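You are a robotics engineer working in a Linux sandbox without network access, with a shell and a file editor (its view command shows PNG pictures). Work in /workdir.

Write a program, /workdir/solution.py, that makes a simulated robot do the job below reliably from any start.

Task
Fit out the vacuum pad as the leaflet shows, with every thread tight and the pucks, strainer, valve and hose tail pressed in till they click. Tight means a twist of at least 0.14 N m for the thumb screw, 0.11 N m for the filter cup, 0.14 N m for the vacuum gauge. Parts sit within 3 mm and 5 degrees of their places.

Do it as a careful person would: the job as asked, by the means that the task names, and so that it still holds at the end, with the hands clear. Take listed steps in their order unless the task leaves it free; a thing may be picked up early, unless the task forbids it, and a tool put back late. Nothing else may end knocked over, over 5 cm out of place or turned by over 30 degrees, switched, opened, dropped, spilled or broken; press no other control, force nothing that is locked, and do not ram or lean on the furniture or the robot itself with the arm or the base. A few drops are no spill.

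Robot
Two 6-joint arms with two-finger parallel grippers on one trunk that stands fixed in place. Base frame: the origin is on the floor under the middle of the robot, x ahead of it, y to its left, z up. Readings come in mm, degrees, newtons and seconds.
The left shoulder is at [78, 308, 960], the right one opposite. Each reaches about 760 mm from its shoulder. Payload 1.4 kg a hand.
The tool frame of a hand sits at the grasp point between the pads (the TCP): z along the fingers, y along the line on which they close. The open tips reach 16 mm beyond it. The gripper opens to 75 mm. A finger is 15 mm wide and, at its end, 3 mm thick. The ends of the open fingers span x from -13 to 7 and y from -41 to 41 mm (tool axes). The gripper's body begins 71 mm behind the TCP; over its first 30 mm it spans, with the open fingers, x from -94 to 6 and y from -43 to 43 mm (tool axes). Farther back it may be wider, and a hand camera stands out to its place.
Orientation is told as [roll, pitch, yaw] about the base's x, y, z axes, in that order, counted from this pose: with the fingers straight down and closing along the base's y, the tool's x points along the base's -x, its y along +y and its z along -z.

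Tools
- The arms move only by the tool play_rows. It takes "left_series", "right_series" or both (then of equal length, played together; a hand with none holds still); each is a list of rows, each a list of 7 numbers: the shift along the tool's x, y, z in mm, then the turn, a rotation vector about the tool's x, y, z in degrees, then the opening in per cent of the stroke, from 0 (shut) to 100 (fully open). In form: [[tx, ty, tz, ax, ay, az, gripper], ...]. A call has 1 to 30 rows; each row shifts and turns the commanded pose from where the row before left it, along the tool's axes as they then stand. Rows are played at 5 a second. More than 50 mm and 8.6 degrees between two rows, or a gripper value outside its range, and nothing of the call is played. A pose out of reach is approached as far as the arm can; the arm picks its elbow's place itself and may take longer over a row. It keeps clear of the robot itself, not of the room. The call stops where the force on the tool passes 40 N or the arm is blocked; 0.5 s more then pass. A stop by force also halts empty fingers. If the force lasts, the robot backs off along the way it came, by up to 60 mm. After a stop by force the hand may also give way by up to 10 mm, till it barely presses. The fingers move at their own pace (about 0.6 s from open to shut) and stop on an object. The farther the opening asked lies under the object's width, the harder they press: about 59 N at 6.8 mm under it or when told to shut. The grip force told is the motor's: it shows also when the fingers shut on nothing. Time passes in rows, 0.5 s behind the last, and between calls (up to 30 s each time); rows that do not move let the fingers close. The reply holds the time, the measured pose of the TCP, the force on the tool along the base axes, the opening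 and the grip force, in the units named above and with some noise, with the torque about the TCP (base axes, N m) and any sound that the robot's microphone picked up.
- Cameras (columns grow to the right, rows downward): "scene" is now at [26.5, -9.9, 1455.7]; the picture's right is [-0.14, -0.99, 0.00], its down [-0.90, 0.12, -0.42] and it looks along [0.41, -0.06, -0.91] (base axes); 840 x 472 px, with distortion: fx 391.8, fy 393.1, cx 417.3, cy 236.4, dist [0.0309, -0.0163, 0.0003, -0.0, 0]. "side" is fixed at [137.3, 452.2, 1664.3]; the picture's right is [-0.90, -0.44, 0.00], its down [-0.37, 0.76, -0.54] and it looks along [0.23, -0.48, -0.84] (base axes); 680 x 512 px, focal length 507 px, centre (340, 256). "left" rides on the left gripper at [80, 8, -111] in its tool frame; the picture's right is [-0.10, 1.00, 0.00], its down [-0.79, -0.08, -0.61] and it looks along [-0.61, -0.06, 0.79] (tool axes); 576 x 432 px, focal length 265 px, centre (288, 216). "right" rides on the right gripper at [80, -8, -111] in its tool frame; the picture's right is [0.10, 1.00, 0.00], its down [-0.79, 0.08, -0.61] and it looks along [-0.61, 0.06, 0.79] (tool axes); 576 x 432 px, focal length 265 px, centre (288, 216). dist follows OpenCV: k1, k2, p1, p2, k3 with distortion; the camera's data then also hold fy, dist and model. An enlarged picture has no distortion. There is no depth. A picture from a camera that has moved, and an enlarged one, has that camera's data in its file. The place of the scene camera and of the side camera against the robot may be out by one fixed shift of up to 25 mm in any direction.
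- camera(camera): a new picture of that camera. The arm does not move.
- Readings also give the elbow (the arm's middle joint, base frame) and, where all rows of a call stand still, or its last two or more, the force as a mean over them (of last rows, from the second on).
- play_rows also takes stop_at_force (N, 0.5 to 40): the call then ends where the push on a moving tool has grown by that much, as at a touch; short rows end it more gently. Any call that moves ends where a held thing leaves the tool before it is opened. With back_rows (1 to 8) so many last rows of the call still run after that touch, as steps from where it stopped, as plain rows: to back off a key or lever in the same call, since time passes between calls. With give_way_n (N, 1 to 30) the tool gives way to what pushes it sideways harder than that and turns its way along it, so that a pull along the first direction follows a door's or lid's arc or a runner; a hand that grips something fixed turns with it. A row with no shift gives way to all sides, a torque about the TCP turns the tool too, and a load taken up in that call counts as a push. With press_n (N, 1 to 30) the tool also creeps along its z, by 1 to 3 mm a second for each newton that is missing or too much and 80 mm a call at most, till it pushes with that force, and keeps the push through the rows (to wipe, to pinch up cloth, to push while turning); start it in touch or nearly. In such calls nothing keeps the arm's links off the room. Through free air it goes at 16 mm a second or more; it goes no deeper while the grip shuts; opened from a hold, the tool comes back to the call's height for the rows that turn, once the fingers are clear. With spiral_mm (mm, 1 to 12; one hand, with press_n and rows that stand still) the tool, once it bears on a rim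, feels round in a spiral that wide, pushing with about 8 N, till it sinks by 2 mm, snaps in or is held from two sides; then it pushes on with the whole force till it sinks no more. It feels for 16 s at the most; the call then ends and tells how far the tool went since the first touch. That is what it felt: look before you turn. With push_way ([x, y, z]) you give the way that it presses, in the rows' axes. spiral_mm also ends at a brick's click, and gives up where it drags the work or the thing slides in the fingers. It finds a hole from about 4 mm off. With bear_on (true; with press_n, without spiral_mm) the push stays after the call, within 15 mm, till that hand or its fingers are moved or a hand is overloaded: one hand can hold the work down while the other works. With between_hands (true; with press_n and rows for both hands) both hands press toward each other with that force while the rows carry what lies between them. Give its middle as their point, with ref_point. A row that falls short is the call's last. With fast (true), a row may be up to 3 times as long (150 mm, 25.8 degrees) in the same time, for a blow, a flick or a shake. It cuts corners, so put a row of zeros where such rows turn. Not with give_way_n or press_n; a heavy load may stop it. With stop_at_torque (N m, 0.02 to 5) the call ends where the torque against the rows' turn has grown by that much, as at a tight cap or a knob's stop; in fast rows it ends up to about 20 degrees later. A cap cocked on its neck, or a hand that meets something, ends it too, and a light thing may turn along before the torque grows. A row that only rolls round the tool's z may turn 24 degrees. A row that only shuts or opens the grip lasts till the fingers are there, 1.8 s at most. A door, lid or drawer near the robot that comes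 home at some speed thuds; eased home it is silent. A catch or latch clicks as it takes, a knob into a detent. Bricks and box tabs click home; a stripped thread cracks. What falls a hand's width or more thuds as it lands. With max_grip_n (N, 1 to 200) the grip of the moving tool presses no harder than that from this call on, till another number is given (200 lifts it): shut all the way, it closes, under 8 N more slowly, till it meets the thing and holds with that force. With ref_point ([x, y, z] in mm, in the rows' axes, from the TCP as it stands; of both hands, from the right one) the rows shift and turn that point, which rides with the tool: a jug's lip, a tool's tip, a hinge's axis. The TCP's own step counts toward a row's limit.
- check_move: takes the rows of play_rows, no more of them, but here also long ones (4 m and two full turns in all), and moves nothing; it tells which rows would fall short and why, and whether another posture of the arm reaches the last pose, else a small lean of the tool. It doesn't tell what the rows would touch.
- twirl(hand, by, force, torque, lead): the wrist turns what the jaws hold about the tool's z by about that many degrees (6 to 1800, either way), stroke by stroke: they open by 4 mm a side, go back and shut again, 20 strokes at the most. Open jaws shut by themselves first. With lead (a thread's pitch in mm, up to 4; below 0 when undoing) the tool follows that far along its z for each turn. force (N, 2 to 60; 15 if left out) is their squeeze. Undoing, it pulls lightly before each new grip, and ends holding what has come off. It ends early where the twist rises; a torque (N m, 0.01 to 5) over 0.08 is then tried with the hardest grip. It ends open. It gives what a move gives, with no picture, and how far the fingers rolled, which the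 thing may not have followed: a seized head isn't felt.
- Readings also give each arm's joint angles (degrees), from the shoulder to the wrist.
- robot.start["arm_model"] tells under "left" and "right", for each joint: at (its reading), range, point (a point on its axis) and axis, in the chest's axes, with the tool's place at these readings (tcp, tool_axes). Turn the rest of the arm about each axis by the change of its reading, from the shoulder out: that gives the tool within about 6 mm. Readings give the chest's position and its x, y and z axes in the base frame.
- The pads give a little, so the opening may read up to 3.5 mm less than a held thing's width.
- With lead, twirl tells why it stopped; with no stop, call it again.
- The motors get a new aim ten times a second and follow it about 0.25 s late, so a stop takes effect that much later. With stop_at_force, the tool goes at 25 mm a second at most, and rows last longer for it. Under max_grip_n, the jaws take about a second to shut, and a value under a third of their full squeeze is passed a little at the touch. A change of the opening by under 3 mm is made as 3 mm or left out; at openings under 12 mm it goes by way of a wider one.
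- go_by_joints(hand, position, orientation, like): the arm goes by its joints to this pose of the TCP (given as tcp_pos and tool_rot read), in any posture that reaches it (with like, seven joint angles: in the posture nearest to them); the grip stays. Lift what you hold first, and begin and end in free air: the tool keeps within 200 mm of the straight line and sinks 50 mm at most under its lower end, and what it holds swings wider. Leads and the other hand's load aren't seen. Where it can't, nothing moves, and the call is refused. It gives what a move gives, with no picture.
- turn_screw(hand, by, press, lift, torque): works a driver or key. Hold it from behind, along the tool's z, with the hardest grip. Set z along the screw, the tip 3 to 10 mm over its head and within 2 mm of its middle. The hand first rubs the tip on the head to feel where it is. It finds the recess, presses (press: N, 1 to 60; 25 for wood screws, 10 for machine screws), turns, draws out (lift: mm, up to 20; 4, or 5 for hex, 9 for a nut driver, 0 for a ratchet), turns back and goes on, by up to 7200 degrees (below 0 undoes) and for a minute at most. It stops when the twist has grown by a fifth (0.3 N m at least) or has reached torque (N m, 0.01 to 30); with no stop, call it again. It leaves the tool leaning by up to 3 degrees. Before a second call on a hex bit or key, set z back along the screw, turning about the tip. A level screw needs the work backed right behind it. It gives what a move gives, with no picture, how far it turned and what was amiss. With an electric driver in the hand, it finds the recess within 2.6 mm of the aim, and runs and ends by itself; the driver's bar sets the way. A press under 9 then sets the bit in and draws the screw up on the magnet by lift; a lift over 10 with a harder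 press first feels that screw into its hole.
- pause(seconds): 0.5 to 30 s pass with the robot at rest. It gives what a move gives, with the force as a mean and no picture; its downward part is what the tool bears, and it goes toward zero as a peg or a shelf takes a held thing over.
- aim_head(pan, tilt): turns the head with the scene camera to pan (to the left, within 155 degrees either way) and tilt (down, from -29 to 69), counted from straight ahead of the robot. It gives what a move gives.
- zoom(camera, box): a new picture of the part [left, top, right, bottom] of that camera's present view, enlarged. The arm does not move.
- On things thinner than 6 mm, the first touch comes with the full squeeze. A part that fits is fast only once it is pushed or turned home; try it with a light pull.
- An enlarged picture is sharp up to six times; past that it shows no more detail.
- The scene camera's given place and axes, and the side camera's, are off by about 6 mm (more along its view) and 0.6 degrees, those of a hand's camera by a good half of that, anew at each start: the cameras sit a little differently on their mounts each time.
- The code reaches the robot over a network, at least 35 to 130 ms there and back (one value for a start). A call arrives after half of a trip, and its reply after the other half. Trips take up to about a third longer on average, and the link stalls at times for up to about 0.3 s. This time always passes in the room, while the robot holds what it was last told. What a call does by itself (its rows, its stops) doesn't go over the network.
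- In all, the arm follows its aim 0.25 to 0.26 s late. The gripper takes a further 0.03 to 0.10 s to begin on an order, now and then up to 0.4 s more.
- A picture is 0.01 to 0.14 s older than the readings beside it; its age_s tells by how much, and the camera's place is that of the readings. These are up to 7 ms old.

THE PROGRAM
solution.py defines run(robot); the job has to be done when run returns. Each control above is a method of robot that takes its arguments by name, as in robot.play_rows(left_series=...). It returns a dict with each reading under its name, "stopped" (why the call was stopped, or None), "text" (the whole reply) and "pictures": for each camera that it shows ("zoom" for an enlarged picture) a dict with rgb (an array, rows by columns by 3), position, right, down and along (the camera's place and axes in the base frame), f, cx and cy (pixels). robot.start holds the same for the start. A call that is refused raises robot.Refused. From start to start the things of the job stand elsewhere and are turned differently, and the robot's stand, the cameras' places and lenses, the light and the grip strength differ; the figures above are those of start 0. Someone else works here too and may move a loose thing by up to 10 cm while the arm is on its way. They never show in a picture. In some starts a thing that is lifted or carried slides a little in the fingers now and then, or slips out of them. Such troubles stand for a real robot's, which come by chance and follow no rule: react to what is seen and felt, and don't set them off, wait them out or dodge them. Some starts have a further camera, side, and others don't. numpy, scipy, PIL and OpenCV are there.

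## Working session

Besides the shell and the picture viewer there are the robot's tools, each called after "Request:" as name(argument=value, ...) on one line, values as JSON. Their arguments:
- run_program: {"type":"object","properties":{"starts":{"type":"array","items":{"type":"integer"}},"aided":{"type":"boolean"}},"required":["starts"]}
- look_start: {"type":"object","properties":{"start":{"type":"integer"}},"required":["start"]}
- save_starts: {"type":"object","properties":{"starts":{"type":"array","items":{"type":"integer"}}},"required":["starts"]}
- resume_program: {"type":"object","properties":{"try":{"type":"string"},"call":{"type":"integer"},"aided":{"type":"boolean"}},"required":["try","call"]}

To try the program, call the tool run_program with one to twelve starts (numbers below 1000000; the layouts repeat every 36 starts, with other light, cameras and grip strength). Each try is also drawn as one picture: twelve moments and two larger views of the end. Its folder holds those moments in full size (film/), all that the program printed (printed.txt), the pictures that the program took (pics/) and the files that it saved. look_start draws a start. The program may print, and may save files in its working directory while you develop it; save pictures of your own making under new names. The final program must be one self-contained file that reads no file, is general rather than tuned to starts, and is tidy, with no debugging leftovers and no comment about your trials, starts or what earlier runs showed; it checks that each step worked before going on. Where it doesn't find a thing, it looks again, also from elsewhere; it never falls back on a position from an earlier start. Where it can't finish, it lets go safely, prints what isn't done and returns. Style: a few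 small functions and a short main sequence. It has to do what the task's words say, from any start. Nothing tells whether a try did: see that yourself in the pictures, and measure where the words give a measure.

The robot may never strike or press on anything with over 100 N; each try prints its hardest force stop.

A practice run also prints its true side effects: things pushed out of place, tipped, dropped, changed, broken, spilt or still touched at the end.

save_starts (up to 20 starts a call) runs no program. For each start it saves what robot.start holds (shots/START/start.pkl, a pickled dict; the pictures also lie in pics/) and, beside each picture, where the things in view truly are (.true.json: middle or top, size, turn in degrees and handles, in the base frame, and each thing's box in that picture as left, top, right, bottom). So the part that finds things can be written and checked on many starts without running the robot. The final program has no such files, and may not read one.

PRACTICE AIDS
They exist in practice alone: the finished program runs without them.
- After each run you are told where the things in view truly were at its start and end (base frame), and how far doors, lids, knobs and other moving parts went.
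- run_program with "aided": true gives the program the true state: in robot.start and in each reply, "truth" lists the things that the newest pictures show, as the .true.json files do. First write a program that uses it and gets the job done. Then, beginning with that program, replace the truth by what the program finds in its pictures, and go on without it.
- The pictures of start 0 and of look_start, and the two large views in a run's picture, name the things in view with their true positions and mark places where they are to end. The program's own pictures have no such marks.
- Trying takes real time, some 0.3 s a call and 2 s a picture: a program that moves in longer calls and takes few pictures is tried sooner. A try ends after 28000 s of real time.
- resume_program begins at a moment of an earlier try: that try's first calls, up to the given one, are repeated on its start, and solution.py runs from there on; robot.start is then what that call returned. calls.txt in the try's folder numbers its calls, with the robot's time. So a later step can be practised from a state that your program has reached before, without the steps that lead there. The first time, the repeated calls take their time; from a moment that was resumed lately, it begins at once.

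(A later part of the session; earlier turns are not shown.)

```bash
cd /workdir; cat src/h_skills*
```

```text
# ---------------------------------------------------------------- taking and laying down

SQUEEZE = {"cup": 24, "cartridge": 30}  # newtons; all else takes the full grip
LEEWAY = 3  # by how much a grip may have turned out deeper than planned


def one_grip(hand):
    """The grip that a hand has on its part."""
    return Grips(inv(hand.hold)[None], np.array([hand.width]), np.zeros(1))


def shove(bench, thing, push):
    """Slide a part over the table with the shut fingers, in stretches so short that nothing heavy gives way."""
    hand, heading = push.hand, unit(push.shift)
    note("shove", thing.kind, hand.name, push.cost, push.shift, "tilt", angle_between(push.tool[:3, 2], -Z))  # DEBUG
    bench.use(hand)
    hand.travel(pose(HOVER * Z) @ push.tool, bench.relief(), 0)
    hand.line(pose(14 * Z) @ push.tool)
    hand.settle(push.tool, 2.5)
    for distance in np.arange(7, norm(push.shift) + 8, 10):
        hand.line(pose(distance * heading) @ push.tool, 3, push=0.5 * WEIGHTS.get(thing.kind, 0) * heading, rest=0)
        gone = (hand.pose() - push.tool)[:3, 3] @ heading
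        note("  gone", distance, (hand.pose() - push.tool)[:3, 3], hand.reading("ft_force"))  # DEBUG
        if gone < distance - 18:
            break
    thing.T = pose(max(gone - 7, 0) * heading) @ thing.T
    hand.line(pose(-4 * heading) @ hand.pose(), 4, rest=0)
    hand.line(pose(HOVER * Z) @ hand.pose(), 10)


def plan_grasp(bench, thing, route):
    """A grasp on a part; one that lies too awkwardly for that is shoved elsewhere instead."""
    grasp = route.grasp(thing, bench.relief(thing), bench.random)
    if grasp and grasp.effort + 5 * bench.misses < 15:
        return grasp
    push = route.push(thing, bench.relief(), bench.bounds, bench.random)
    note("awkward", grasp and grasp.effort, push and push.cost, route.prospects(thing, np.zeros((1, 3))))  # DEBUG
    if push and not (grasp and push.cost > grasp.effort + 5 * bench.misses):
        shove(bench, thing, push)
        bench.misses = 0
        raise Trouble(f"the {thing.kind} had to be shoved")
    if not grasp:
        raise Trouble(f"there is no way to take the {thing.kind}")
    return grasp


def take(bench, thing, route):
    """Pick up a loose part in a way that suits its route; returns the hand."""
    grasp = route.grasp(thing, bench.relief(thing), bench.random)
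    bench.inspect(grasp.hand if grasp else bench.nearest_hand(thing.middle()), thing)
    for _ in range(4):
        grasp = plan_grasp(bench, thing, route)
        hand, before = grasp.hand, squared(thing)
        note("take", thing.kind, hand.name, grasp.cost, grasp.effort, "tilt", angle_between(grasp.tool[:3, 2], -Z), grasp.width, grasp.opening)  # DEBUG
        bench.use(hand)
        hand.travel(hover(grasp.tool), bench.relief(), min(grasp.opening, 75))
        view = hand.look(thing.middle(), thing.shape.radius + 15)
        poses = thing.T @ turn(X, [0, 16, -16] if norm(gap(thing.T, before)) > 10 else [0])
        seen = locate(view, thing.kind, poses, 10, bench.around(hand, thing), (3, 3, 0.8, 1.5, 1.5, 3), 1)
        shot("hover", view, [seen], others=hand.fingers())  # DEBUG
        bench.confirm(thing, seen)
        tool = squared(thing) @ inv(before) @ grasp.tool
        if norm(gap(grasp.tool, tool) / [1, 1, 1, 4, 4, 4]) < 5:
            break
    hand.line(hover(tool, 14))
    hand.settle(tool)
    missed = gap(tool, hand.pose())
    width = hand.grip(0, SQUEEZE.get(thing.kind, 200)) if norm(missed[:3]) < 4 else 0
    note(" grip", width, missed)  # DEBUG
    if not -4 < width - grasp.width < 2:
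        hand.grip(min(grasp.opening, 75))
        hand.line(hover(tool))
        bench.misses += 1
        bench.doubted += [Thing(thing.kind, thing.T)] * (bench.misses > 1)
        raise Trouble(f"the fingers missed the {thing.kind}")
    hand.held, hand.width, hand.source = thing, grasp.width, hand.pose()
    hand.hold = inv(tool @ step(missed * [1, 0, 1, 0, 1, 0])) @ squared(thing)
    lift(hand)
    if "strip" in thing.kind:
        tell_side(hand, (width + hand.reading("grip_width")) / 2)
    bench.sight_held(hand, hand.look(thing.middle(), thing.shape.radius + 10))
    return hand


def lift(hand):
    """Raise the held part, or leave it where it is if a thread holds it there."""
    here = hand.pose()
    hand.line(hover(here, 14), 7)
    note(" lifted", (hand.pose() - here)[2, 3], hand.reading("ft_force"))  # DEBUG
    if hand.held.threaded and (hand.pose() - here)[2, 3] < 4:
        hand.line(here, 7)
        raise Trouble(f"the {let_go(hand).kind} is stuck")
    with contextlib.suppress(OutOfReach):
        hand.line(hover(here), 12)


def tell_side(hand, width):
    """A strip is a millimetre higher than wide, so the fingers' width tells which of its faces they hold."""
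    note(" strip width", width, hand.width)  # DEBUG
    if abs(hand.hold[1, 1]) < 0.95 and abs(hand.hold[1, 2]) < 0.95:
        return
    hand.width = 13 if width > 11.15 else 12
    if (hand.width == 13) != (abs(hand.hold[1, 2]) > 0.7):
        hand.hold = hand.hold @ turn(X, 90)
        hand.held.T = hand.pose() @ hand.hold


def let_go(hand):
    """Open the fingers a little and draw back."""
    here, thing = hand.pose(), hand.held
    hand.follow([here], rest=0)
    hand.held = None
    hand.grip(hand.width + 8)
    with contextlib.suppress(OutOfReach):
        hand.line(hover(here, 12), 8, rest=0)
        hand.line(hover(here))
    return thing


def tip_over(hand):
    """Bear a tilted strip's edge on the ground and slip the fingers out level, so that it falls toward them."""
    hand.line(pose(-3 * Z) @ hand.pose(), 1.5, push=-2 * Z, rest=2)
    here = hand.pose()
    note("  tip", here[:3, 3], hand.reading("ft_force"))  # DEBUG
    hand.follow([here], rest=0)
    hand.grip(hand.width + 2.5)
    hand.line(pose(14 * unit((hover(here) - here)[:3, 3] * [1, 1, 0])) @ here, 2)


def set_down(bench, hand, route):
    """Lay the held part on the spot from which its route goes on best."""
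    costs, stop = route.by_stop(hand, one_grip(hand))
    tool, rest = stop(0) if np.isfinite(costs[0]) else (pose(2 * Z) @ hand.source, hand.source @ hand.hold)
    note("set down", costs[0], tool[:3, 3], "tilt", angle_between(tool[:3, 2], -Z), angle_between((tool @ hand.hold)[:3, 2], Z))  # DEBUG
    hand.travel(hover(tool), route.relief)
    hand.line(hover(tool, 8))
    hand.settle(tool)
    held, resting = (carry(T, hand.held.shape.corners)[:, 2].min() for T in (tool @ hand.hold, rest))
    hand.line(pose((resting - held) * Z) @ tool, 1.5)
    if abs(tool[2, 1]) > 0.6:
        tip_over(hand)
    let_go(hand).T = rest


def fetch(bench, seat):
    """Get a part into a hand such that the hand can bring it to the seat; returns the hand."""
    kind = seat.kind
    for _ in range(5):
        doubts = sum(thing.kind == kind for thing in bench.doubted[-3:])
        if (doubts == 3 and bench.failures % 2) or not any(thing.kind == kind for thing in bench.loose):
            bench.scout(kind)
        things = [thing for thing in bench.loose if thing.kind == kind]
        things = [thing for thing in things if norm(thing.middle() - seat.pose(bench)[:3, 3]) < 25 + thing.shape.radius / 2] or things
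        if len(things) > 1:
            route = bench.route(kind, seat.goal(bench))
            grasps = [route.grasp(thing, bench.relief(thing), bench.random) for thing in things]
            things = [things[np.argmin([grasp.cost if grasp else np.inf for grasp in grasps])]]
        route = bench.route(kind, seat.goal(bench), things[0])
        hand = take(bench, things[0], route)
        straight = bench.route(kind, seat.goal(bench, LEEWAY)).straight(hand, one_grip(hand))[0][0]
        if straight < RESTAGE + 10 or straight < route.by_stop(hand, one_grip(hand))[0][0] + 3:
            return hand
        set_down(bench, hand, route)
    raise Trouble(f"no fitting grip on the {kind}")


# ---------------------------------------------------------------- fitting parts

class Seat:
    """Where a part belongs on its host, the height at which it meets its opening, and how it is put and made fast."""

    def __init__(self, kind, host, place, entry, put, fasten, yaw=0):
        self.kind, self.host, self.T = kind, host, pose(place) @ turn(Z, yaw)
        self.entry, self.put, self.fasten = entry, put, fasten
        self.ready = {"screw": 8, "cup": 10, "fence": 20}.get(kind, entry - 1.5 if entry else 5)  # the most that it stands up once put
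        self.thing, self.done, self.redo = None, False, False

    def pose(self, bench):
        return bench.host(self.host).T @ self.T

    def goal(self, bench, leeway=0):
        """The pose as far down as the fingers have to bring the part."""
        return self.pose(bench) @ pose(Z * (leeway + 2))


def take_aim(bench, hand, seat):
    bench.sight_work(hand, seat.host, seat.pose(bench)[:3, 3], max(80, SHAPES[seat.kind].radius + 20))


def arrive(bench, hand, seat, start):
    """Carry the held part to a start pose (in the seat's frame) and take aim there.

    Returns a function that gives the tool pose for any such pose, and one that tells the part's present one."""
    def tool_at(T):
        return seat.pose(bench) @ T @ spin @ inv(hand.hold)

    for _ in range(3):
        goal, hold = seat.goal(bench, LEEWAY), hand.hold
        costs, tool = bench.route(seat.kind, goal).straight(hand, one_grip(hand))
        if np.isinf(costs[0]):
            raise Trouble(f"the {seat.kind} lies badly in the fingers")
        spin = inv(goal) @ tool(0) @ hand.hold
        note("arrive", seat.kind, costs[0], "tilt", angle_between(tool(0)[:3, 2], -Z))  # DEBUG
        hand.travel(pose(22 * Z) @ tool_at(start), bench.relief())
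        hand.line(tool_at(start))
        take_aim(bench, hand, seat)
        if norm(gap(hold, hand.hold)[3:]) < 8:
            break
    return tool_at, lambda: gap(seat.pose(bench), hand.pose() @ hand.hold @ inv(spin))


def peck_in(bench, hand, seat):
    """Dip the part onto its opening, each time a little elsewhere, until it sinks in."""
    def dip(aim, *heights):
        hand.follow(tool_at(pose(np.outer(seat.entry + np.array(heights), Z)) @ aim))
        return offset()[:3] - seat.entry * Z

    landings = [-1.1, -1.1]
    for n in range(24):
        if n % 8 == 0:
            tool_at, offset = arrive(bench, hand, seat, pose((seat.entry + 12) * Z))
            centre = dip(np.eye(4), 13, 13, 10, 7, 4) * [-0.6, -0.6, 0]
            note("  dry", offset())  # DEBUG
        if n % 4 == 0:
            take_aim(bench, hand, seat)
        skew = np.sin(2.1 * n) * min(1, n / 6) * (seat.kind == "fence")
        aim = pose(centre + carry(turn(Z, 137.5 * n), (0.55 + n // 8 * 0.25) * np.sqrt(n % 8) * X)) @ turn(Z, skew)
        rim = sorted(landings)[-2]
        landings.append(dip(aim, 10, 10, 7, 4, 1, -2, -5)[2])
        note("  peck", aim[:2, 3] - centre[:2], offset()[:3] - seat.entry * Z, hand.reading("ft_force")[2])  # DEBUG
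        if landings[-1] < rim - 1.6 and dip(aim, -7, -9)[2] < rim - 3.4:
            break
    else:
        raise Trouble(f"the {seat.kind} does not find its hole")
    note("  sank", offset(), hand.reading("ft_force")[2])  # DEBUG
    hand.line(pose(-min(offset()[2] - 5, 25) * Z * (seat.kind == "cup")) @ hand.pose(), 3)
    stir(hand, (0, 2, 4, 5, 2, 0) if seat.fasten is screw_home else (0,))
    for aside in 2.5 * SPINS[np.arange(8) * 9 % 24, :3, 0]:
        if offset()[2] > seat.ready - 1.7 and seat.fasten is screw_home:
            dip(pose(aside) @ aim, *(offset()[2] - seat.entry + np.array([2.5, 2.5, 0, -3])))
            note("   jog", offset())  # DEBUG
    note("  down", offset(), hand.reading("ft_force")[2])  # DEBUG


def stir(hand, radii):
    """Circle with the held part under a light push, so that it drops as deep as it will."""
    centre = hand.pose()
    for radius in radii:
        centre[2, 3] = hand.pose()[2, 3] - 1
        hand.follow(pose(radius * SPINS[::3 if radius else 12, :3, 0]) @ centre, -2.5 * Z, rest=0)
        note("   stir", hand.pose()[:3, 3] - centre[:3, 3], hand.reading("ft_force")[2])  # DEBUG


def slide_in(bench, hand, seat):
    """Set the manifold on the pad's board and slide its nipple into the plate."""
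    tool_at, offset = arrive(bench, hand, seat, pose([0, -18, 14]))
    inward = seat.pose(bench)[:3, 1]
    for n in range(10):
        aside = 0.7 * (n // 2) * (-1) ** (n // 2)
        hand.settle(tool_at(pose([aside, -15, 1])))
        hand.line(tool_at(pose([aside, -15, 0])), push=-1.5 * Z)
        hand.line(tool_at(pose([aside, 0, 0])), 2, push=1.5 * inward - 1.5 * Z, rest=2)
        note("  slide", offset())  # DEBUG
        if offset()[1] > -8:
            hand.line(tool_at(pose(Y)), 2, push=4.5 * inward - 1.5 * Z, rest=3)
            note("  slide", offset())  # DEBUG
            return
    raise Trouble("the manifold's nipple does not find its hole")


def lay_in(bench, hand, seat):
    """Dip a corner of the strip into the groove, slide it against an end and a side, and lay it flat."""
    tool_at, offset = arrive(bench, hand, seat, pose(20 * Z))
    axes, place = seat.pose(bench)[:3, :3], seat.pose(bench)[:3, 3]
    short, slope = (4, 3) if seat.kind == "long strip" else (5.5, 9)

    def stance(ways, x, y, z, roll=0, pitch=0):
        corner = SHAPES[seat.kind].corners.max(0) * ways * [1, 1, -1]
        return tool_at(pose([x, y, z] * ways) @ about(corner, turn(Y, ways[0] * pitch) @ turn(X, -ways[1] * roll)))

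    def freedom(ways):
        tool, points = stance(ways, -short, -3, 1.5, 16, slope), hand_skin(hand.width)
        return min(hand.reach(tool)[1], 5, 1.5 * bench.relief().room(tool[None], points[points[:, 2] < -5])[0])

    def ease_to(push, *where):
        hand.line(stance(ways, *where), 1.5, 2, push=axes @ (push * ways * [1, 1, -1]), rest=2)
        note("  lay", where, np.append(offset()[:3] * ways, offset()[3:]), hand.reading("ft_force"))  # DEBUG
        return offset()[:3] * ways

    ways = np.where(np.array([(tool_at(np.eye(4))[:3, 3] - place) @ axes[:, 0], (arm_base(hand.side) - place) @ axes[:, 1], 1]) < 0, -1, 1)
    for attempt in range(4):
        ways = max(ways, ways * [1, -1, 1], key=freedom)
        note("  ways", ways, freedom(ways), freedom(ways * [1, -1, 1]))  # DEBUG
        hand.settle(stance(ways, 0, 0, 19))
        take_aim(bench, hand, seat)
        hand.line(stance(ways, -short, -3, 19, 16, slope), 6, rest=0)
        hand.settle(stance(ways, -short, -3, 7, 16, slope))
        if ease_to((0, 0, 1), -short, -3, 1.5, 16, slope)[2] < 12 + 0.7 * slope and ease_to((2, 0, 1), 0.5, -3, 1.5, 16, slope)[0] < 5:
            ease_to((1.5, 0, 2), 0.5, -3, 1.5, 16)
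            ease_to((0.5, 1.5, 2), 0.5, 0.5, 0.5, 16)
            ease_to((0, 1.5, 2.5), 0.5, 0.5, 0)
            for x, y in (-1, 0), (0, -1), (1, 0), (0, 1):
                ease_to((1.5 * x, 1.5 * y, 3), x, y, 0)
            if ease_to((0, 0, 4), 0, 0, 0)[2] < 2 + 0.5 * attempt:
                return seat.kind == "short strip" and leave_play(bench, hand, seat)
        hand.line(pose(18 * Z) @ hand.pose(), 5)
        ways[0] *= -1
    raise Trouble(f"the {seat.kind} does not go into the groove")


def leave_play(bench, hand, seat):
    """Slide the held strip against its neighbours at both ends, then bed it midway, where it bears on neither."""
    start, along = hand.pose(), seat.pose(bench)[:3, 0]
    middle = carry(inv(start), seat.pose(bench)[:3, 3])

    def slide(distance, push):
        hand.line(pose(distance * along + 2.5 * Z) @ start, 1.5, push=push * along, rest=2)
        if not push:
            hand.line(pose(distance * along) @ start, 1, push=-2 * Z, rest=2)
        take_aim(bench, hand, seat)
        note("  play", distance, push, carry(inv(seat.pose(bench)) @ hand.pose(), middle), (hand.pose() - start)[:3, 3] @ seat.pose(bench)[:3, :3])  # DEBUG
        return carry(inv(seat.pose(bench)) @ hand.pose(), middle)[0]

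    reached = [slide(-2.5, -2), slide(2.5, 2)]
    aim = np.mean(reached)
    for _ in range(6):
        reached.append(slide(aim, 0))
        off = reached[-1] - (min(reached) + max(reached)) / 2
        if abs(off) < 0.6:
            break
        aim -= 0.8 * off


def adopt(bench, seat, thing):
    """Count a loose part as standing on the seat."""
    bench.loose.remove(thing)
    bench.fitted.append(thing)
    seat.thing = thing


def unseat(bench, seat, reason):
    """Count the part on a seat as loose again, to be put anew."""
    bench.fitted.remove(seat.thing)
    bench.loose.append(seat.thing)
    seat.thing, seat.done, seat.redo = None, False, True
    raise Misfit(f"the {seat.kind} {reason}")


# how a rolled strip jams in the groove
WEDGED = pose([[0, -1.4, 1.7], [0, 1.4, 1.7], [0, -1.3, 3], [0, 1.3, 3], [0, 0, 2.3]]) @ turn(X, [21, -21, 33, -33, 45])


def seen_on_seat(view, kind, place, others):
    """A part as a view shows it on its seat, in which it may stand too high or askew."""
    if kind in ROUND:
        return locate(view, kind, place @ pose(np.outer(np.arange(0, 13, 2), Z)), 0.5, others, (0.4, 0.4, 4, 1.5, 1.5, 1))
    seen = locate(view, kind, place @ pose(np.outer([0, 5, 10] if kind == "fence" else [0], Z)), 3, others, (2, 1.5), 1)
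    rolled = locate(view, kind, place @ WEDGED, 3, others, (2, 1.5), 2) if "strip" in kind else seen
    return rolled if rolled.quality > seen.quality + 0.05 else seen


def behold(bench, hand, seat):
    """Look whether the part stands on its seat, first from where the hand is, if any; returns how far it is off (mm, degrees)."""
    thing, kind = seat.thing, seat.kind
    for again in False, True:
        if again or not hand or angle_between(carry(hand.pose(), hand.mount[:3, 3]) - thing.middle(), Z) > 50:
            hand = hand or bench.nearest_hand(thing.middle())
            bench.visit(hand, thing.middle(), thing.shape.radius)
        view = bench.sight_work(hand, seat.host, thing.middle(), max(70, thing.shape.radius + 20))
        seen = seen_on_seat(view, kind, seat.pose(bench), bench.around(hand, thing))
        off = gap(seat.pose(bench), seen.T)
        note("measure", kind, seen.quality, off)  # DEBUG
        shot("measure", view, [seen], others=bench.around(hand, thing), crop=(thing.middle(), thing.shape.radius + 20))  # DEBUG
        if seen.quality > (0.5 if "strip" in kind else 0.44) and norm(off[:2]) < 4.5 and off[2] < seat.ready:
            thing.T, thing.quality = seen.T, seen.quality
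            return off if abs(off[3]) < 15 else unseat(bench, seat, "is wedged")
    bench.upset = kind not in ROUND
    unseat(bench, seat, "is not on its seat")


def fingertip(bench, points, relief, slant=30):
    """The best hand and tool poses to have the shut fingertips at these points, in one attitude; or None."""
    leans = turn(np.array(list(itertools.product(range(-slant, slant + 1, 10), repeat=2))) @ [X, Y])
    attitude = (leans[:, None] @ SPINS).reshape(-1, 4, 4) @ pose(axes=DOWN)
    tips = carry(attitude, np.array([[6, 3, 16], [6, -3, 16], [-6, 3, 16], [-6, -3, 16]]))
    weights = np.exp(-tips[..., 2:] + tips[..., 2:].min(1, keepdims=True))
    lowest = (tips * weights).sum(1) / weights.sum(1) * [1, 1, 0] + tips[..., 2:].min(1) * Z
    tools = pose(np.array(points)[:, None] - lowest) @ attitude
    costs = np.array([sum(tool_costs(hand, pose(2 * Z) @ row, [0], relief) for row in tools) for hand in bench.hands])
    costs += 6 * np.array([[hand.parked] for hand in bench.hands]) + bench.random.uniform(0, 0.5, costs.shape)
    which, best = np.unravel_index(costs.argmin(), costs.shape)
    if not np.isfinite(costs.min()):
        raise Trouble("no way to get the fingertips there")
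    return bench.hands[which], tools[:, best]


def poke(bench, seat, spots, force):
    """Press on spots (in the seat's frame), up to the force or to a click; returns by how much each lies higher."""
    place, before = seat.pose(bench), bench.pad.T
    relief = Relief(bench.things(seat.thing) + [Thing(seat.kind, place)], bench.table)
    hand, tools = fingertip(bench, carry(place, np.array(spots)), relief)
    bench.use(hand)
    hand.travel(pose(35 * Z) @ tools[0], bench.relief(), 0)
    take_aim(bench, hand, seat)
    rise, rises = np.clip(gap(seat.pose(bench), seat.thing.T)[2], 0, 12), []

    def press(push):
        hand.follow([pose((hand.pose() - tool)[2, 3] * Z) @ tool], -push * Z, rest=2)
        note("  poke", push, hand.reading("ft_force"), hand.pose()[:3, 3] - tool[:3, 3])  # DEBUG

    for tool in bench.pad.T @ inv(before) @ tools:
        hand.line(pose((rise + 22) * Z) @ tool, rest=0)
        hand.settle(pose((rise + 6) * Z) @ tool)
        hand.line(pose((rise - 3) * Z) @ tool, 1.5)
        for push in np.linspace(0, force, int(force / 4) + 1)[1:]:
            if not bench.link.clicked:
                press(push)
        press(4)
        rises.append((hand.pose() - tool)[2, 3])
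        hand.line(pose((rise + 22) * Z) @ tool, rest=0)
    hand.line(pose(35 * Z) @ tool)
    hand.grip(50)
    note("stands", seat.kind, np.array(rises))  # DEBUG
    return np.array(rises)


def top_spots(seat):
    """Where to press on a part: its middle, or both ends of a long one."""
    length, _, top = seat.thing.shape.corners.max(0)
    return [(0, 0, top)] if seat.kind in ROUND else [(length - 15, 0, top), (15 - length, 0, top)]


def rest_home(bench, seat):
    off = gap(seat.pose(bench), seat.thing.T)
    if norm(off[:3]) > 2.6 or norm(off[3:]) > 3:
        unseat(bench, seat, "does not lie right")


def click_home(bench, seat):
    for _ in range(3):
        if not bench.link.clicked:
            poke(bench, seat, top_spots(seat), 33)
    if not bench.link.clicked:
        unseat(bench, seat, "does not click home")


def press_home(bench, seat):
    for _ in range(2):
        if abs(poke(bench, seat, top_spots(seat), 20)).max() < 3.2:
            return
    unseat(bench, seat, "does not go down")


def bed_home(bench, seat):
    """Press on both ends of a strip, and tell their heights against the plate beside it."""
    for _ in range(2):
        first, plate, last = poke(bench, seat, np.insert(top_spots(seat), 1, (0, -20, -1.5), 0), 8)
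        if min(first, last) - plate < -5:
            bench.upset = True
            unseat(bench, seat, "is not on its seat")
        if max(first, last) - plate < 2.6:
            return
    unseat(bench, seat, "does not go down")


SLIP_GRIP = {"screw": 45, "gauge": 24, "cup": 24}  # newtons, at which the fingers slip before the thread suffers
TIGHT = 0.24  # N m, as read with the wrist's friction in it


def turning_range(bench, seat):
    """The hand that can turn a seated part the farthest in one stroke, and its tool poses for that stroke.

    Where an upright hand does not reach well, it leans."""
    width, best = ROUND[seat.kind][0][1], (-np.inf, None, None)
    relief, top = bench.relief(seat.thing), seat.thing.shape.corners[:, 2].max()
    for hand, lean in itertools.product(bench.hands, (0, 15, 28)):
        tools = seat.pose(bench) @ turn(Z, np.arange(0, -720, -10)) @ pose((top - 4) * Z) @ turn(Y, -lean) @ pose(11 * Z, DOWN)
        margin = hand.reach(tools)[1]
        fine = (margin > 3) & (hand.reach(hover(tools, 30))[1] > 1) & (relief.room(tools, hand_skin(width, width + 8)) > 1)
        for first in range(36):
            count = np.argmin(np.append(fine[first:first + 21], False))
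            score = min(count, 6 + count / 2) + margin[first:first + count + 1].min().clip(0, 20) / 15 - 2 * hand.parked - lean / 3
            if count > 3 and score > best[0]:
                best = score, hand, tools[first:first + count]
    if best[1] is None:
        raise Trouble(f"there is no room to turn the {seat.kind}")
    return best[1:]


def stroke(hand, tools, push):
    """Turn through the tool poses bit by bit, until the part resists or the slipping fingers stray off it.

    Returns the index of the last pose, and the sign of tightness that showed: 0 for none, 1 for a clear one."""
    stride = 90 // hand.width
    for first in range(0, len(tools) - 1, stride):
        last = min(first + stride, len(tools) - 1)
        hand.follow(tools[last:first:-2][::-1], push, rest=0, fast=True)
        resisted, strayed = hand.reading("ft_torque")[2] > TIGHT, norm((hand.pose() - tools[last])[:2, 3]) > 6
        if resisted or strayed:
            return last, 1 if resisted else 0.5
    return last, 0


def twist(bench, seat, way, most):
    """Turn the part in (way 1) or out (way -1) by up to so many degrees; returns how far, whether it got tight, and the hand."""
    hand, tools = turning_range(bench, seat)
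    hand.width, before = ROUND[seat.kind][0][1], bench.pad.T
    bench.use(hand)
    hand.travel(hover(tools[::way][0], 30), bench.relief(), hand.width + 9)
    rise = behold(bench, hand, seat)[2]
    tools = pose(rise / 2 * Z) @ bench.pad.T @ inv(before) @ tools[::way]
    hand.settle(tools[0])
    reached = tightness = turned = 0
    note("strokes", hand.name, len(tools), way, "tilt", angle_between(tools[0][:3, 2], -Z))  # DEBUG
    while turned < most and tightness < 3:
        hand.play([hand.aim], [hand.width + 9])
        hand.follow(np.vstack([tools[reached::-2], tools[:1]]), fast=True)
        hand.grip(0, SLIP_GRIP[seat.kind] * (1 if way > 0 else 1.4))
        seat.thing.threaded = True
        reached, sign = stroke(hand, tools, -2.5 * Z * (way > 0))
        turned, tightness = turned + 10 * reached, tightness + sign if sign and way > 0 else 0
        note("  stroke", bench.link.reply["time"], reached, hand.reading("grip_width"), gap(tools[reached], hand.pose()), hand.reading("ft_torque")[2], tightness)  # DEBUG
    let_go(hand)
    return turned, tightness >= 3, hand


def screw_home(bench, seat):
    """Turn the part in till it is tight, and out again if it got tight before it was down."""
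    turned, tight, hand = twist(bench, seat, 1, 3200)
    if not tight:
        unseat(bench, seat, "does not get tight")
    if behold(bench, hand, seat)[2] > 2.2 and turned < 800:
        twist(bench, seat, -1, turned + 200)
        raise Trouble(f"the {seat.kind} got tight before it was down")


def free_run(bench, thing, margin):
    """How far the pad may be drawn toward the robot before it comes within a margin (mm) of a loose part."""
    runs = np.arange(0, 200, 5)
    points = carry(inv(bench.pad.T), carry(thing.T, thing.shape.skin) + runs[:, None, None] * X) - bench.pad.shape.middle
    met = (abs(points) < np.ptp(bench.pad.shape.corners, axis=0) / 2 + margin)[..., :2].all(-1).any(-1)
    return runs[met].min(initial=999)


def wanted_pull(bench):
    """How far the pad is to come toward the robot for the arms to reach its plate and screws; the table's edge sets a limit."""
    pull = max(bench.pad.T[0, 3] - 360, carry(bench.pad.T, bench.pad.shape.holes[-2:])[:, 0].max() - 410)
    pull = min(pull, carry(bench.pad.T, bench.pad.shape.corners)[:, 0].min() - bench.bounds[0, 0] + 85)
    return pull if pull > 20 else 0


def clear_away(bench, things):
    for thing in things:
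        route = bench.route(thing.kind, None, thing, keep_out=200)
        set_down(bench, take(bench, thing, route), route)


def clear_way(bench):
    """Move the parts that lie before the pad, or in the gaps beside it, to free spots."""
    pull, near = wanted_pull(bench), [thing for thing in bench.loose if thing.middle()[0] < bench.pad.middle()[0] + 20]
    clear_away(bench, [thing for thing in near if pull and free_run(bench, thing, 8) < pull + 10])


def draw_near(bench):
    """Pull the pad by its rim toward the robot."""
    pull = min(wanted_pull(bench), *(free_run(bench, thing, -4) - 10 for thing in bench.loose))
    if pull < 20:
        return
    rims = bench.pad.T @ pose([[-85.5, -25, 0], [85.5, -25, 0], [7, -70.7, 0], [7, 70.7, 0]]) @ turn(Z, [90, 90, 0, 0])
    tools = rims[rims[:, 0, 3].argmin()] @ HALF_TURNS[:2, None] @ turn(Y, np.arange(-20, 21, 10)) @ pose(12.5 * Z, DOWN)
    tools, relief = tools.reshape(-1, 4, 4), bench.relief()
    costs = np.array([tool_costs(hand, pose(8 * Z) @ tools, [17], relief) for hand in bench.hands])
    which, best = np.unravel_index(costs.argmin(), costs.shape)
    hand, grip = bench.hands[which], inv(bench.pad.T) @ tools[best]
    bench.use(hand)
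    hand.travel(hover(tools[best], 25), relief, 17)
    bench.sight_work(hand, "pad", tools[best][:3, 3], 100)
    hand.settle(hover(bench.pad.T @ grip, 7))
    hand.line(bench.pad.T @ grip, 2, push=-2 * Z)
    width, here = hand.grip(0, 30), hand.pose()
    if width > 4:
        hand.line(pose(-pull * X) @ here, 6, push=-10 * X)
    note("drag", pull, width, hand.pose()[:3, 3] - here[:3, 3])  # DEBUG
    bench.move_work(pose((hand.pose()[:3, 3] - here[:3, 3]) * [1, 1, 0]))
    hand.width = 9
    let_go(hand)
    bench.survey()
    if wanted_pull(bench) > 30:
        raise Trouble("the pad did not come near enough")
```

```bash
cd /workdir; cat src/f_plan.py; cat src/i_main.py
```

```text
# ---------------------------------------------------------------- choosing grasps

HOVER = 45  # how far above a grasp the hand arrives and leaves
RESTAGE = 10  # the cost of setting a part down to take it anew, on the scale of the costs below
ROOM_COSTS = np.array([np.inf, 9, 5, 2.5, 1, 0])
SPINS, HALF_TURNS = turn(Z, np.arange(0, 360, 15)), turn(np.vstack([np.zeros(3), Z, X, Y]), 180)
ROUND = {  # heights and widths at which the fingers may close on the round parts, the best first
    "puck": [(4, 20), (-6, 6)], "strainer": [(4, 19), (-5, 11)], "screw": [(26, 22), (8, 13)], "gauge": [(21, 42)],
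    "hose tail": [(7, 15), (25, 8.4)], "valve": [(23, 20), (8, 16)], "cartridge": [(17, 18)], "cup": [(28, 36)],
}
Grasp = collections.namedtuple("Grasp", "cost effort hand tool width opening")
Push = collections.namedtuple("Push", "cost hand tool shift")
Grips = collections.namedtuple("Grips", "T width cost")  # tool poses in a part's frame


def symmetries(kind):
    if kind == "cartridge":
        return np.vstack([SPINS, SPINS @ about(12 * Z, turn(X, 180))])
    return SPINS if kind in ROUND else HALF_TURNS[:{"manifold": 1, "fence": 2}.get(kind, 4)]


def waists(kind):
    """Where the fingers may close on a part: a frame whose y is their way, the width, a cost, the pitches about y."""
    shape, around, above = SHAPES[kind], np.arange(-180, 180, 10), np.arange(-50, 51, 10)
    if kind in ROUND:
        return ([(pose(height * Z), width, rank, around) for rank, (height, width) in enumerate(ROUND[kind])]
                + [(T, np.ptp(shape.corners[:, 2]), 5, [90]) for T in pose(shape.middle) @ turn(X, [90, -90])])
    if kind == "manifold":
        return [(pose([x, 0, 18]) @ T, 36, abs(x) / 15, above) for x in (-32, -20, 18, 30) for T in HALF_TURNS[:2]]
    if kind == "fence":
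        return [(pose([x, 0, 27]), 16, abs(x) / 20, above) for x in range(-50, 51, 25)]
    places = shape.radius * np.array([-0.6, -0.3, 0, 0.3, 0.6])
    return [(pose(x * X) @ turn(X, roll) @ pose(height * Z), width, abs(x) / 15, above)
            for x in places for roll, width, height in ((0, 12, 3.5), (90, 13, 5.5))]


@functools.cache
def grips_for(kind):
    """The grips on a part in which the fingers touch nothing of it but the waist."""
    found, profile = [], np.array(FINGER[::-1]).T
    for (frame, width, cost, pitches), (depth, risk), aside in itertools.product(
            waists(kind), ((2, 3), (4, 1), (7, 0.2), (11, 0)), (-3, 0, 3)):
        for T in frame @ turn(Y, pitches) @ pose(axes=DOWN) @ pose([aside, 0, depth - 16]):
            x, y, z = carry(inv(T), SHAPES[kind].skin).T
            if not ((z < 18) & (x < 8) & (x > np.interp(z, *profile[:2]) - 2) & (abs(y) > width / 2 + 0.5)).any():
                found.append((T, width, cost + risk + abs(aside) / 3))
    return Grips(*map(np.array, zip(*found)))


def hover(tools, height=HOVER):
    """Tool poses drawn back upward in the plane of the fingers."""
    across = tools[..., :3, 1]
    return pose(height * unit(Z - across * across[..., 2:])) @ tools


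def tool_costs(hand, tools, widths, relief):
    """How awkward each tool pose is with the fingers at these widths; infinite where it can't be taken."""
    margin = np.minimum(hand.reach(tools)[1], hand.reach(hover(tools))[1] + 2)
    points, fine = hand_skin(*widths), np.flatnonzero(margin > 1)
    fine = fine[relief.room(tools[fine], points[ConvexHull(points).vertices[::2]]) > 0]
    costs = np.full(len(tools), np.inf)
    costs[fine] = ROOM_COSTS[relief.room(tools[fine], points)] + 14 / (margin[fine] + 1)
    for setback in hand.setbacks:
        costs[fine] += 4 * np.exp(-(norm(tools[fine, :3, 3] - setback[:3, 3], axis=1) / 60) ** 2
                                  - (norm(tools[fine, :3, :3] - setback[:3, :3], axis=(1, 2)) / 0.6) ** 2)
    return costs + (angle_between(tools[:, :3, 2], -Z) / 25) ** 2


def ways(hand, kind, grips, places, relief, slack, slant=0.36):
    """For each place of a part and each grip, the cost and the tool pose of the best way to have it there.

    The fingers open by slack, and their way may be out of level by slant."""
    held = symmetries(kind)[:, None] @ grips.T
    rise = np.tensordot(places[:, 2, :3], held[..., :3, 1:3], (1, 2))
    place, spin, grip = np.nonzero((abs(rise[..., 0]) < slant) & (rise[..., 1] < -0.3) & np.isfinite(grips.cost))
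    costs = np.full(rise.shape[:3], np.inf)
    for width in np.unique(grips.width[grip]):
        index = tuple(column[grips.width[grip] == width] for column in (place, spin, grip))
        tools = places[index[0]] @ held[index[1:]]
        costs[index] = tool_costs(hand, tools, (width, width + slack), relief) + 8 * abs(tools[:, 2, 1])
    return costs.min(1), lambda place, grip: places[place] @ held[costs[place, :, grip].argmin(), grip]


def squared(thing):
    """A part's pose as level fingers will have it; they roll a strip onto its nearest face."""
    roll = np.degrees(np.arctan2(*thing.T[2, 1:3]))
    return thing.T @ turn(X, (45 - (roll + 45) % 90) * ("strip" in thing.kind))


def levelled(thing):
    """The same, and a round part is spun about its axis until its y is level."""
    if thing.kind not in ROUND:
        return squared(thing)
    x, y, z = thing.T[:3, 2]
    return pose(thing.T[:3, 3]) @ turn(Z, np.degrees(np.arctan2(y, x))) @ turn(Y, np.degrees(np.arccos(min(z, 1))))


def lay_downs(kind):
    """Ways to set a part down: its attitude as the fingers open, the one it comes to rest in, and how far that is."""
    if "strip" in kind:
        return [(turn(X, roll), turn(X, rest), abs(roll - rest)) for roll, rest in ((0, 0), (30, 0), (-30, 0), (90, 90))]
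    if kind not in ROUND:
        return [(np.eye(4), np.eye(4), 0)]
    rests = PARTS[kind].rests + [0] * (kind in ("cartridge", "cup"))
    return [(turn(Y, tilt), turn(Y, rest), abs(tilt - rest)) for rest in rests for tilt in {0, rest, rest + 12}]


TIP_SIDES = np.array([side for z, half, back in ((14, 3.3, -8), (7, 4.3, -14), (-6, 6.1, -26)) for side in (
    ([0, 0.99, 0.14], [0, half, z]), ([0, -0.99, 0.14], [0, -half, z]), (X, [6, 0, z]), ([-0.73, 0, 0.68], [back, 0, z]))])


def behind(thing, heading, random, count=2500):
    """Tool poses with a side of the shut fingers just behind a part, to push it along the heading, and how ill each does."""
    attitudes = turn(random.normal(0, 38, (count, 3)) * [1, 1, 0]) @ turn(Z, random.uniform(0, 360, count)) @ pose(axes=DOWN)
    normals, spots = np.moveaxis(TIP_SIDES[random.integers(len(TIP_SIDES), size=count)], 1, 0)
    x, y, z = carry(attitudes, normals[:, None])[:, 0].T
    askew = random.uniform(-20, 20, count)
    attitudes = turn(Z, np.degrees(np.arctan2(heading[1], heading[0]) - np.arctan2(y, x)) + askew) @ attitudes
    points = carry(thing.T, thing.shape.skin) - thing.middle()
    points = points[abs(points @ np.cross(Z, heading)) < 6]
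    ahead = carry(attitudes, normals[:, None])[:, 0] @ points.T
    weights = np.exp(ahead.min(1, keepdims=True) - ahead)
    touch = thing.middle() + weights @ points / weights.sum(1, keepdims=True)
    fine = (z < 0.2) & (z > -0.93) & (attitudes[:, 2, 2] < -0.25)
    return (pose(touch - 7 * heading) @ attitudes @ pose(-spots))[fine], (4 * z ** 2 + (askew / 15) ** 2 + (spots[:, 2] > 10))[fine]


class Route:
    """The ways of a part to its goal, straight or by way of a free spot where it is taken anew."""

    def __init__(self, hands, kind, goal, relief, spots):
        self.hands, self.kind, self.goal, self.relief, self.spots = hands, kind, goal, relief, spots

    def straight(self, hand, grips):
        """For each grip the cost of ending at the goal, and a function that gives the tool pose there."""
        if self.goal is None:
            return np.full(len(grips.T), np.inf), None
        costs, tool = ways(hand, self.kind, grips, self.goal[None], self.relief, 7, 0.1)
        slant = angle_between(grips.T[:, :3, 2], -Z)
        grazing = angle_between(grips.T[:, :3, :3] @ hand.mount[:3, 3], Z) * (self.kind not in ("cartridge", "long strip", "short strip"))
        costs = costs[0] + (np.minimum(slant, 180 - slant) / 22) ** 2 + (np.maximum(grazing - 60, 0) / 12) ** 2
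        return costs, lambda grip: tool(0, grip)

    def stops(self):
        """Poses in which the part may be set down, those it then rests in, and the cost of going on from there."""
        shape, grips, downs, rests, costs = SHAPES[self.kind], grips_for(self.kind), [], [], []
        moves = (pose(self.spots)[:, None] @ turn(Z, np.arange(0, 360, 30))).reshape(-1, 4, 4)
        for *attitude, fall in lay_downs(self.kind):
            down, rest = (moves @ pose(-carry(T, shape.middle) * [1, 1, 0] - carry(T, shape.corners)[:, 2].min() * Z) @ T
                          for T in attitude)
            ground = self.relief.under(carry(rest, shape.skin)) - moves[:, None, 2, 3:]
            flat = (ground[..., -1].max(1) < 2) & ((ground[..., 0] > -2).mean(1) > 0.8)
            clearance = 1 + fall / 10 * ("strip" in self.kind)
            downs.append(pose(clearance * Z) @ down[flat]), rests.append(rest[flat]), costs.append(np.full(flat.sum(), fall / 6))
        downs, rests, costs = map(np.concatenate, (downs, rests, costs))
        unique, index = np.unique(rests.round(3), axis=0, return_inverse=True)
        onward = 3 * RESTAGE + angle_between(unique[:, :3, 2], Z) / 8 + norm(abs(unique[:, :2, 3]) - [370, 300], axis=1) / 40
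        for hand in self.hands:
            ending = grips.cost + self.straight(hand, grips)[0]
            best = np.argsort(ending)[:90]
            wanted = Grips(grips.T[best], grips.width[best], ending[best])
            onward = np.minimum(onward, (ways(hand, self.kind, wanted, unique, self.relief, 12)[0] + wanted.cost).min(1))
        return downs, rests, RESTAGE + costs + onward[index.ravel()]

    def by_stop(self, hand, grips):
        """For each grip the cost of the way by a stop, and a function that gives the tool pose and the rest there."""
        downs, rests, onward = self.stops
        costs, tool = ways(hand, self.kind, grips, downs, self.relief, 7, 0.9 if "strip" in self.kind else 0.36)
        costs = costs + onward[:, None]
        return costs.min(0, initial=np.inf), lambda grip: (tool(costs[:, grip].argmin(), grip), rests[costs[:, grip].argmin()])

    def grasp(self, thing, relief, random):
        """The best way to take a part up: its cost, the hand, the tool pose, the width and the opening; or None."""
        grips, place, starts = grips_for(self.kind), levelled(thing)[None], []
        for hand, slack in itertools.product(self.hands, (16, 7)):
            costs, tool = ways(hand, self.kind, grips, place, relief, slack)
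            starts.append((hand, slack, costs[0] + grips.cost + 20 / slack + random.uniform(0, 0.6, len(grips.T)), tool))
        onward = {hand: self.straight(hand, grips)[0] for hand in self.hands}
        least = {hand: np.min([costs for other, _, costs, _ in starts if other is hand], 0) for hand in self.hands}
        direct = min((least[hand] + onward[hand]).min() for hand in self.hands)
        for hand in self.hands:
            if least[hand].min() + RESTAGE + 8 < direct:
                best = np.argsort(least[hand] + 100 * np.maximum(least[hand] - least[hand].min() - 14, 0))[:120]
                wanted = Grips(grips.T[best], grips.width[best], least[hand][best])
                onward[hand][best] = np.minimum(onward[hand][best], self.by_stop(hand, wanted)[0])
        hand, slack, costs, tool = min(starts, key=lambda start: (start[2] + onward[start[0]]).min())
        grip = (costs + onward[hand]).argmin()
        cost, width = costs[grip] + onward[hand][grip], grips.width[grip]
        return Grasp(cost, costs[grip], hand, tool(0, grip), width, width + slack) if np.isfinite(cost) else None

    def prospects(self, thing, shifts):
        """Roughly what it would cost to take a part, were it moved by each of the shifts."""
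        grips = grips_for(self.kind)
        some = Grips(*(column[::len(grips.T) // 130 + 1] for column in grips))
        places = pose(shifts) @ levelled(thing)
        costs = [40 + abs(norm((thing.middle() + shifts - arm_base(hand.side))[:, :2], axis=1) - 370) / 4 for hand in self.hands]
        for hand in self.hands:
            onward = some.cost + np.minimum(self.straight(hand, some)[0], RESTAGE)
            costs.append((ways(hand, self.kind, some, places, self.relief, 16)[0] + onward).min(1))
        return np.min(costs, 0)

    def push(self, thing, relief, bounds, random):
        """The best way to shove a part over level ground, within bounds, to where it is easier to take; or None."""
        points, middle = carry(thing.T, thing.shape.skin), thing.middle()
        shifts = SPINS[:, None, :3, 0] * np.arange(5, 221, 5)[:, None]
        free = self.relief.depth(points + shifts[:, :, None]).max(-1) < max(self.relief.depth(points).max(), 0) + 1.5
        free &= abs(self.relief.under(middle + shifts)[..., 0] - self.relief.under(middle)[0]) < 7
        free &= ((middle + shifts >= np.minimum(bounds[0], middle)) & (middle + shifts <= np.maximum(bounds[1], middle))).all(-1)
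        shifts, free = shifts[:, 3::4], free.cumprod(1)[:, 3::4] > 0
        hopes, best = np.full(free.shape, np.inf), Push(np.inf, None, None, None)
        hopes[free] = self.prospects(thing, shifts[free]) + norm(shifts[free], axis=1) / 30
        for k in np.argsort(hopes.min(1)):
            if hopes[k].min() + 1 > best.cost:
                break
            tools, flaws = behind(thing, unit(shifts[k, 0]), random)
            for hand in self.hands:
                costs = tool_costs(hand, tools, [0], relief)
                for shift, hope in zip(shifts[k, free[k]], hopes[k]):
                    fine = np.isfinite(costs)
                    costs[fine] = np.maximum(costs[fine], tool_costs(hand, pose(shift) @ tools[fine], [0], self.relief))
                    pick = (costs + flaws).argmin()
                    if hope + (costs + flaws)[pick] / 2 < best.cost:
                        best = Push(hope + (costs + flaws)[pick] / 2, hand, tools[pick], shift)
        return best if best.hand else None


# ---------------------------------------------------------------- the job

def leaflet_steps():
    """The seats in the leaflet's order."""
    return [
        Seat("manifold", "pad", (0, -109, -17), 0, slide_in, rest_home),
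        *(Seat("screw", "manifold", (x, -36, 6), 14, peck_in, screw_home) for x in (40, -40)),
        *(Seat("puck", "pad", (x, y, 0), 9, peck_in, click_home) for x, y in PUCK_HOLES),
        Seat("strainer", "pad", (0, 0, 0), 9, peck_in, click_home),
        *(Seat("long strip", "pad", (0, 60 * way, 1.5), 0, lay_in, bed_home, yaw=90 - 90 * way) for way in (1, -1)),
        *(Seat("short strip", "pad", (75 * way, 0, 1.5), 0, lay_in, bed_home, yaw=-90 * way) for way in (1, -1)),
        Seat("fence", "pad", (114, 0, -17), 12, peck_in, press_home, yaw=90),
        Seat("cartridge", "manifold", (-28, 0, 30), 11, peck_in, press_home),
        Seat("cup", "manifold", (-28, 0, 24), 30, peck_in, screw_home),
        Seat("gauge", "manifold", (22, 0, 26.2), 8.8, peck_in, screw_home),
        Seat("hose tail", "manifold", (-67, 0, 24), 11, peck_in, click_home),
        Seat("valve", "manifold", (66.5, 0, 24), 11, peck_in, click_home),
    ]


def fit_part(bench, seat):
    """Bring a part onto its seat, unless it is there already, and make it fast."""
    clear_away(bench, [thing for thing in bench.loose if thing.kind != seat.kind and not free_run(bench, thing, -12)])
    for thing in list(bench.loose):
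        off = gap(seat.pose(bench) @ symmetries(seat.kind), thing.T)
        if thing.kind == seat.kind and not (seat.thing or seat.redo) and (abs(off) < [3, 3, seat.ready, 6, 6, 9]).all(1).any():
            adopt(bench, seat, thing)
    if seat.thing is None:
        seat.redo = False
        hand = fetch(bench, seat)
        bench.link.clicked = False
        seat.put(bench, hand, seat)
        adopt(bench, seat, let_go(hand))
        behold(bench, hand, seat)
    else:
        behold(bench, None, seat)
    seat.fasten(bench, seat)
    seat.thing.T = seat.thing.T if seat.kind == "manifold" else seat.pose(bench)
    seat.done, bench.link.clicked = True, False


def review(bench, seats):
    """Look again at the strips and the fence, which only lie in their seats, and feel for those that look doubtful."""
    for seat in seats:
        if seat.done and seat.kind in ("long strip", "short strip", "fence"):
            with contextlib.suppress(Misfit):
                askew = (abs(behold(bench, None, seat)) > [2.6, 2, 1.7, 2.5, 1.4, 1]).any()
                if askew or ("strip" in seat.kind and seat.thing.quality < 0.78):
                    seat.fasten(bench, seat)
                seat.thing.T = seat.pose(bench)


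def fit_all(bench, seats):
    """Fit the parts in their order, and again those that don't stay in place; returns the trouble that ends it, if any."""
    for _ in range(4):
        for seat in seats:
            if not seat.done: note("=====", seats.index(seat), seat.kind, bench.link.reply["time"])  # DEBUG
            trouble = None if seat.done else persist(bench, fit_part, seat)
            if trouble:
                return trouble
        note("===== review", bench.link.reply["time"])  # DEBUG
        trouble = persist(bench, review, seats, tries=3)
        if all(seat.done for seat in seats):
            return None
    return trouble or "parts keep coming out of their seats"


def stand_back(bench):
    """Lay down what a hand still holds and get the hands clear."""
    for hand in bench.hands:
        if hand.held and abs(hand.reading("grip_width") - hand.width) < 4:
            with contextlib.suppress(OutOfReach):
                lift(hand)
            set_down(bench, hand, bench.route(hand.held.kind, None, keep_out=200))
        elif not hand.parked:
            hand.width = min(hand.reading("grip_width"), 60)
            with contextlib.suppress(Trouble):
                let_go(hand)
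    for hand in bench.hands:
        hand.park(bench.relief())


def persist(bench, action, *arguments, tries=10):
    """Do something, looking anew and trying again after trouble; returns the last trouble if it can't be done."""
    bench.misses = 0
    for hand in bench.hands:
        hand.setbacks = []
    for bench.failures in range(tries):
        try:
            if bench.upset:
                stand_back(bench)
                bench.survey()
            bench.upset = False
            return action(bench, *arguments)
        except (Trouble, ValueError, IndexError) as trouble:
            bench.upset, last = bench.upset or not isinstance(trouble, Misfit), trouble
            print(f"Trying again, as {trouble}")
            for hand in bench.hands:
                hand.setbacks += [hand.pose()] * (not hand.parked and not isinstance(trouble, Misfit))
            note("TROUBLE", trouble, bench.link.reply["time"])  # DEBUG
            if not isinstance(trouble, Trouble): note(__import__("traceback").format_exc())  # DEBUG
    return last


def get_ready(robot):
    """Find the work, with the head turned further ways if need be, and tie both arms to it; None if that fails."""
    for pan, tilt in (0, 56), (0, 48), (20, 56), (-20, 56):
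        bench = Bench(robot)
        try:
            bench.open(pan, tilt)
            for hand, board in zip(bench.hands, bench.boards):
                bench.calibrate(hand, board)
            return bench
        except Trouble as trouble:
            print(f"Looking again: {trouble}")


def run(robot):
    bench, seats = get_ready(robot), leaflet_steps()
    if bench is None:
        return print("Not done: the work could not be made out, so nothing is fitted")
    persist(bench, clear_way)
    persist(bench, draw_near, tries=3)
    sealed = [seat.kind for seat in seats].index("fence")
    trouble = fit_all(bench, seats[:sealed]) or fit_all(bench, seats)
    if trouble:
        print(f"Not done, because {trouble}:", ", ".join(seat.kind for seat in seats if not seat.done))
    persist(bench, stand_back, tries=3)
```

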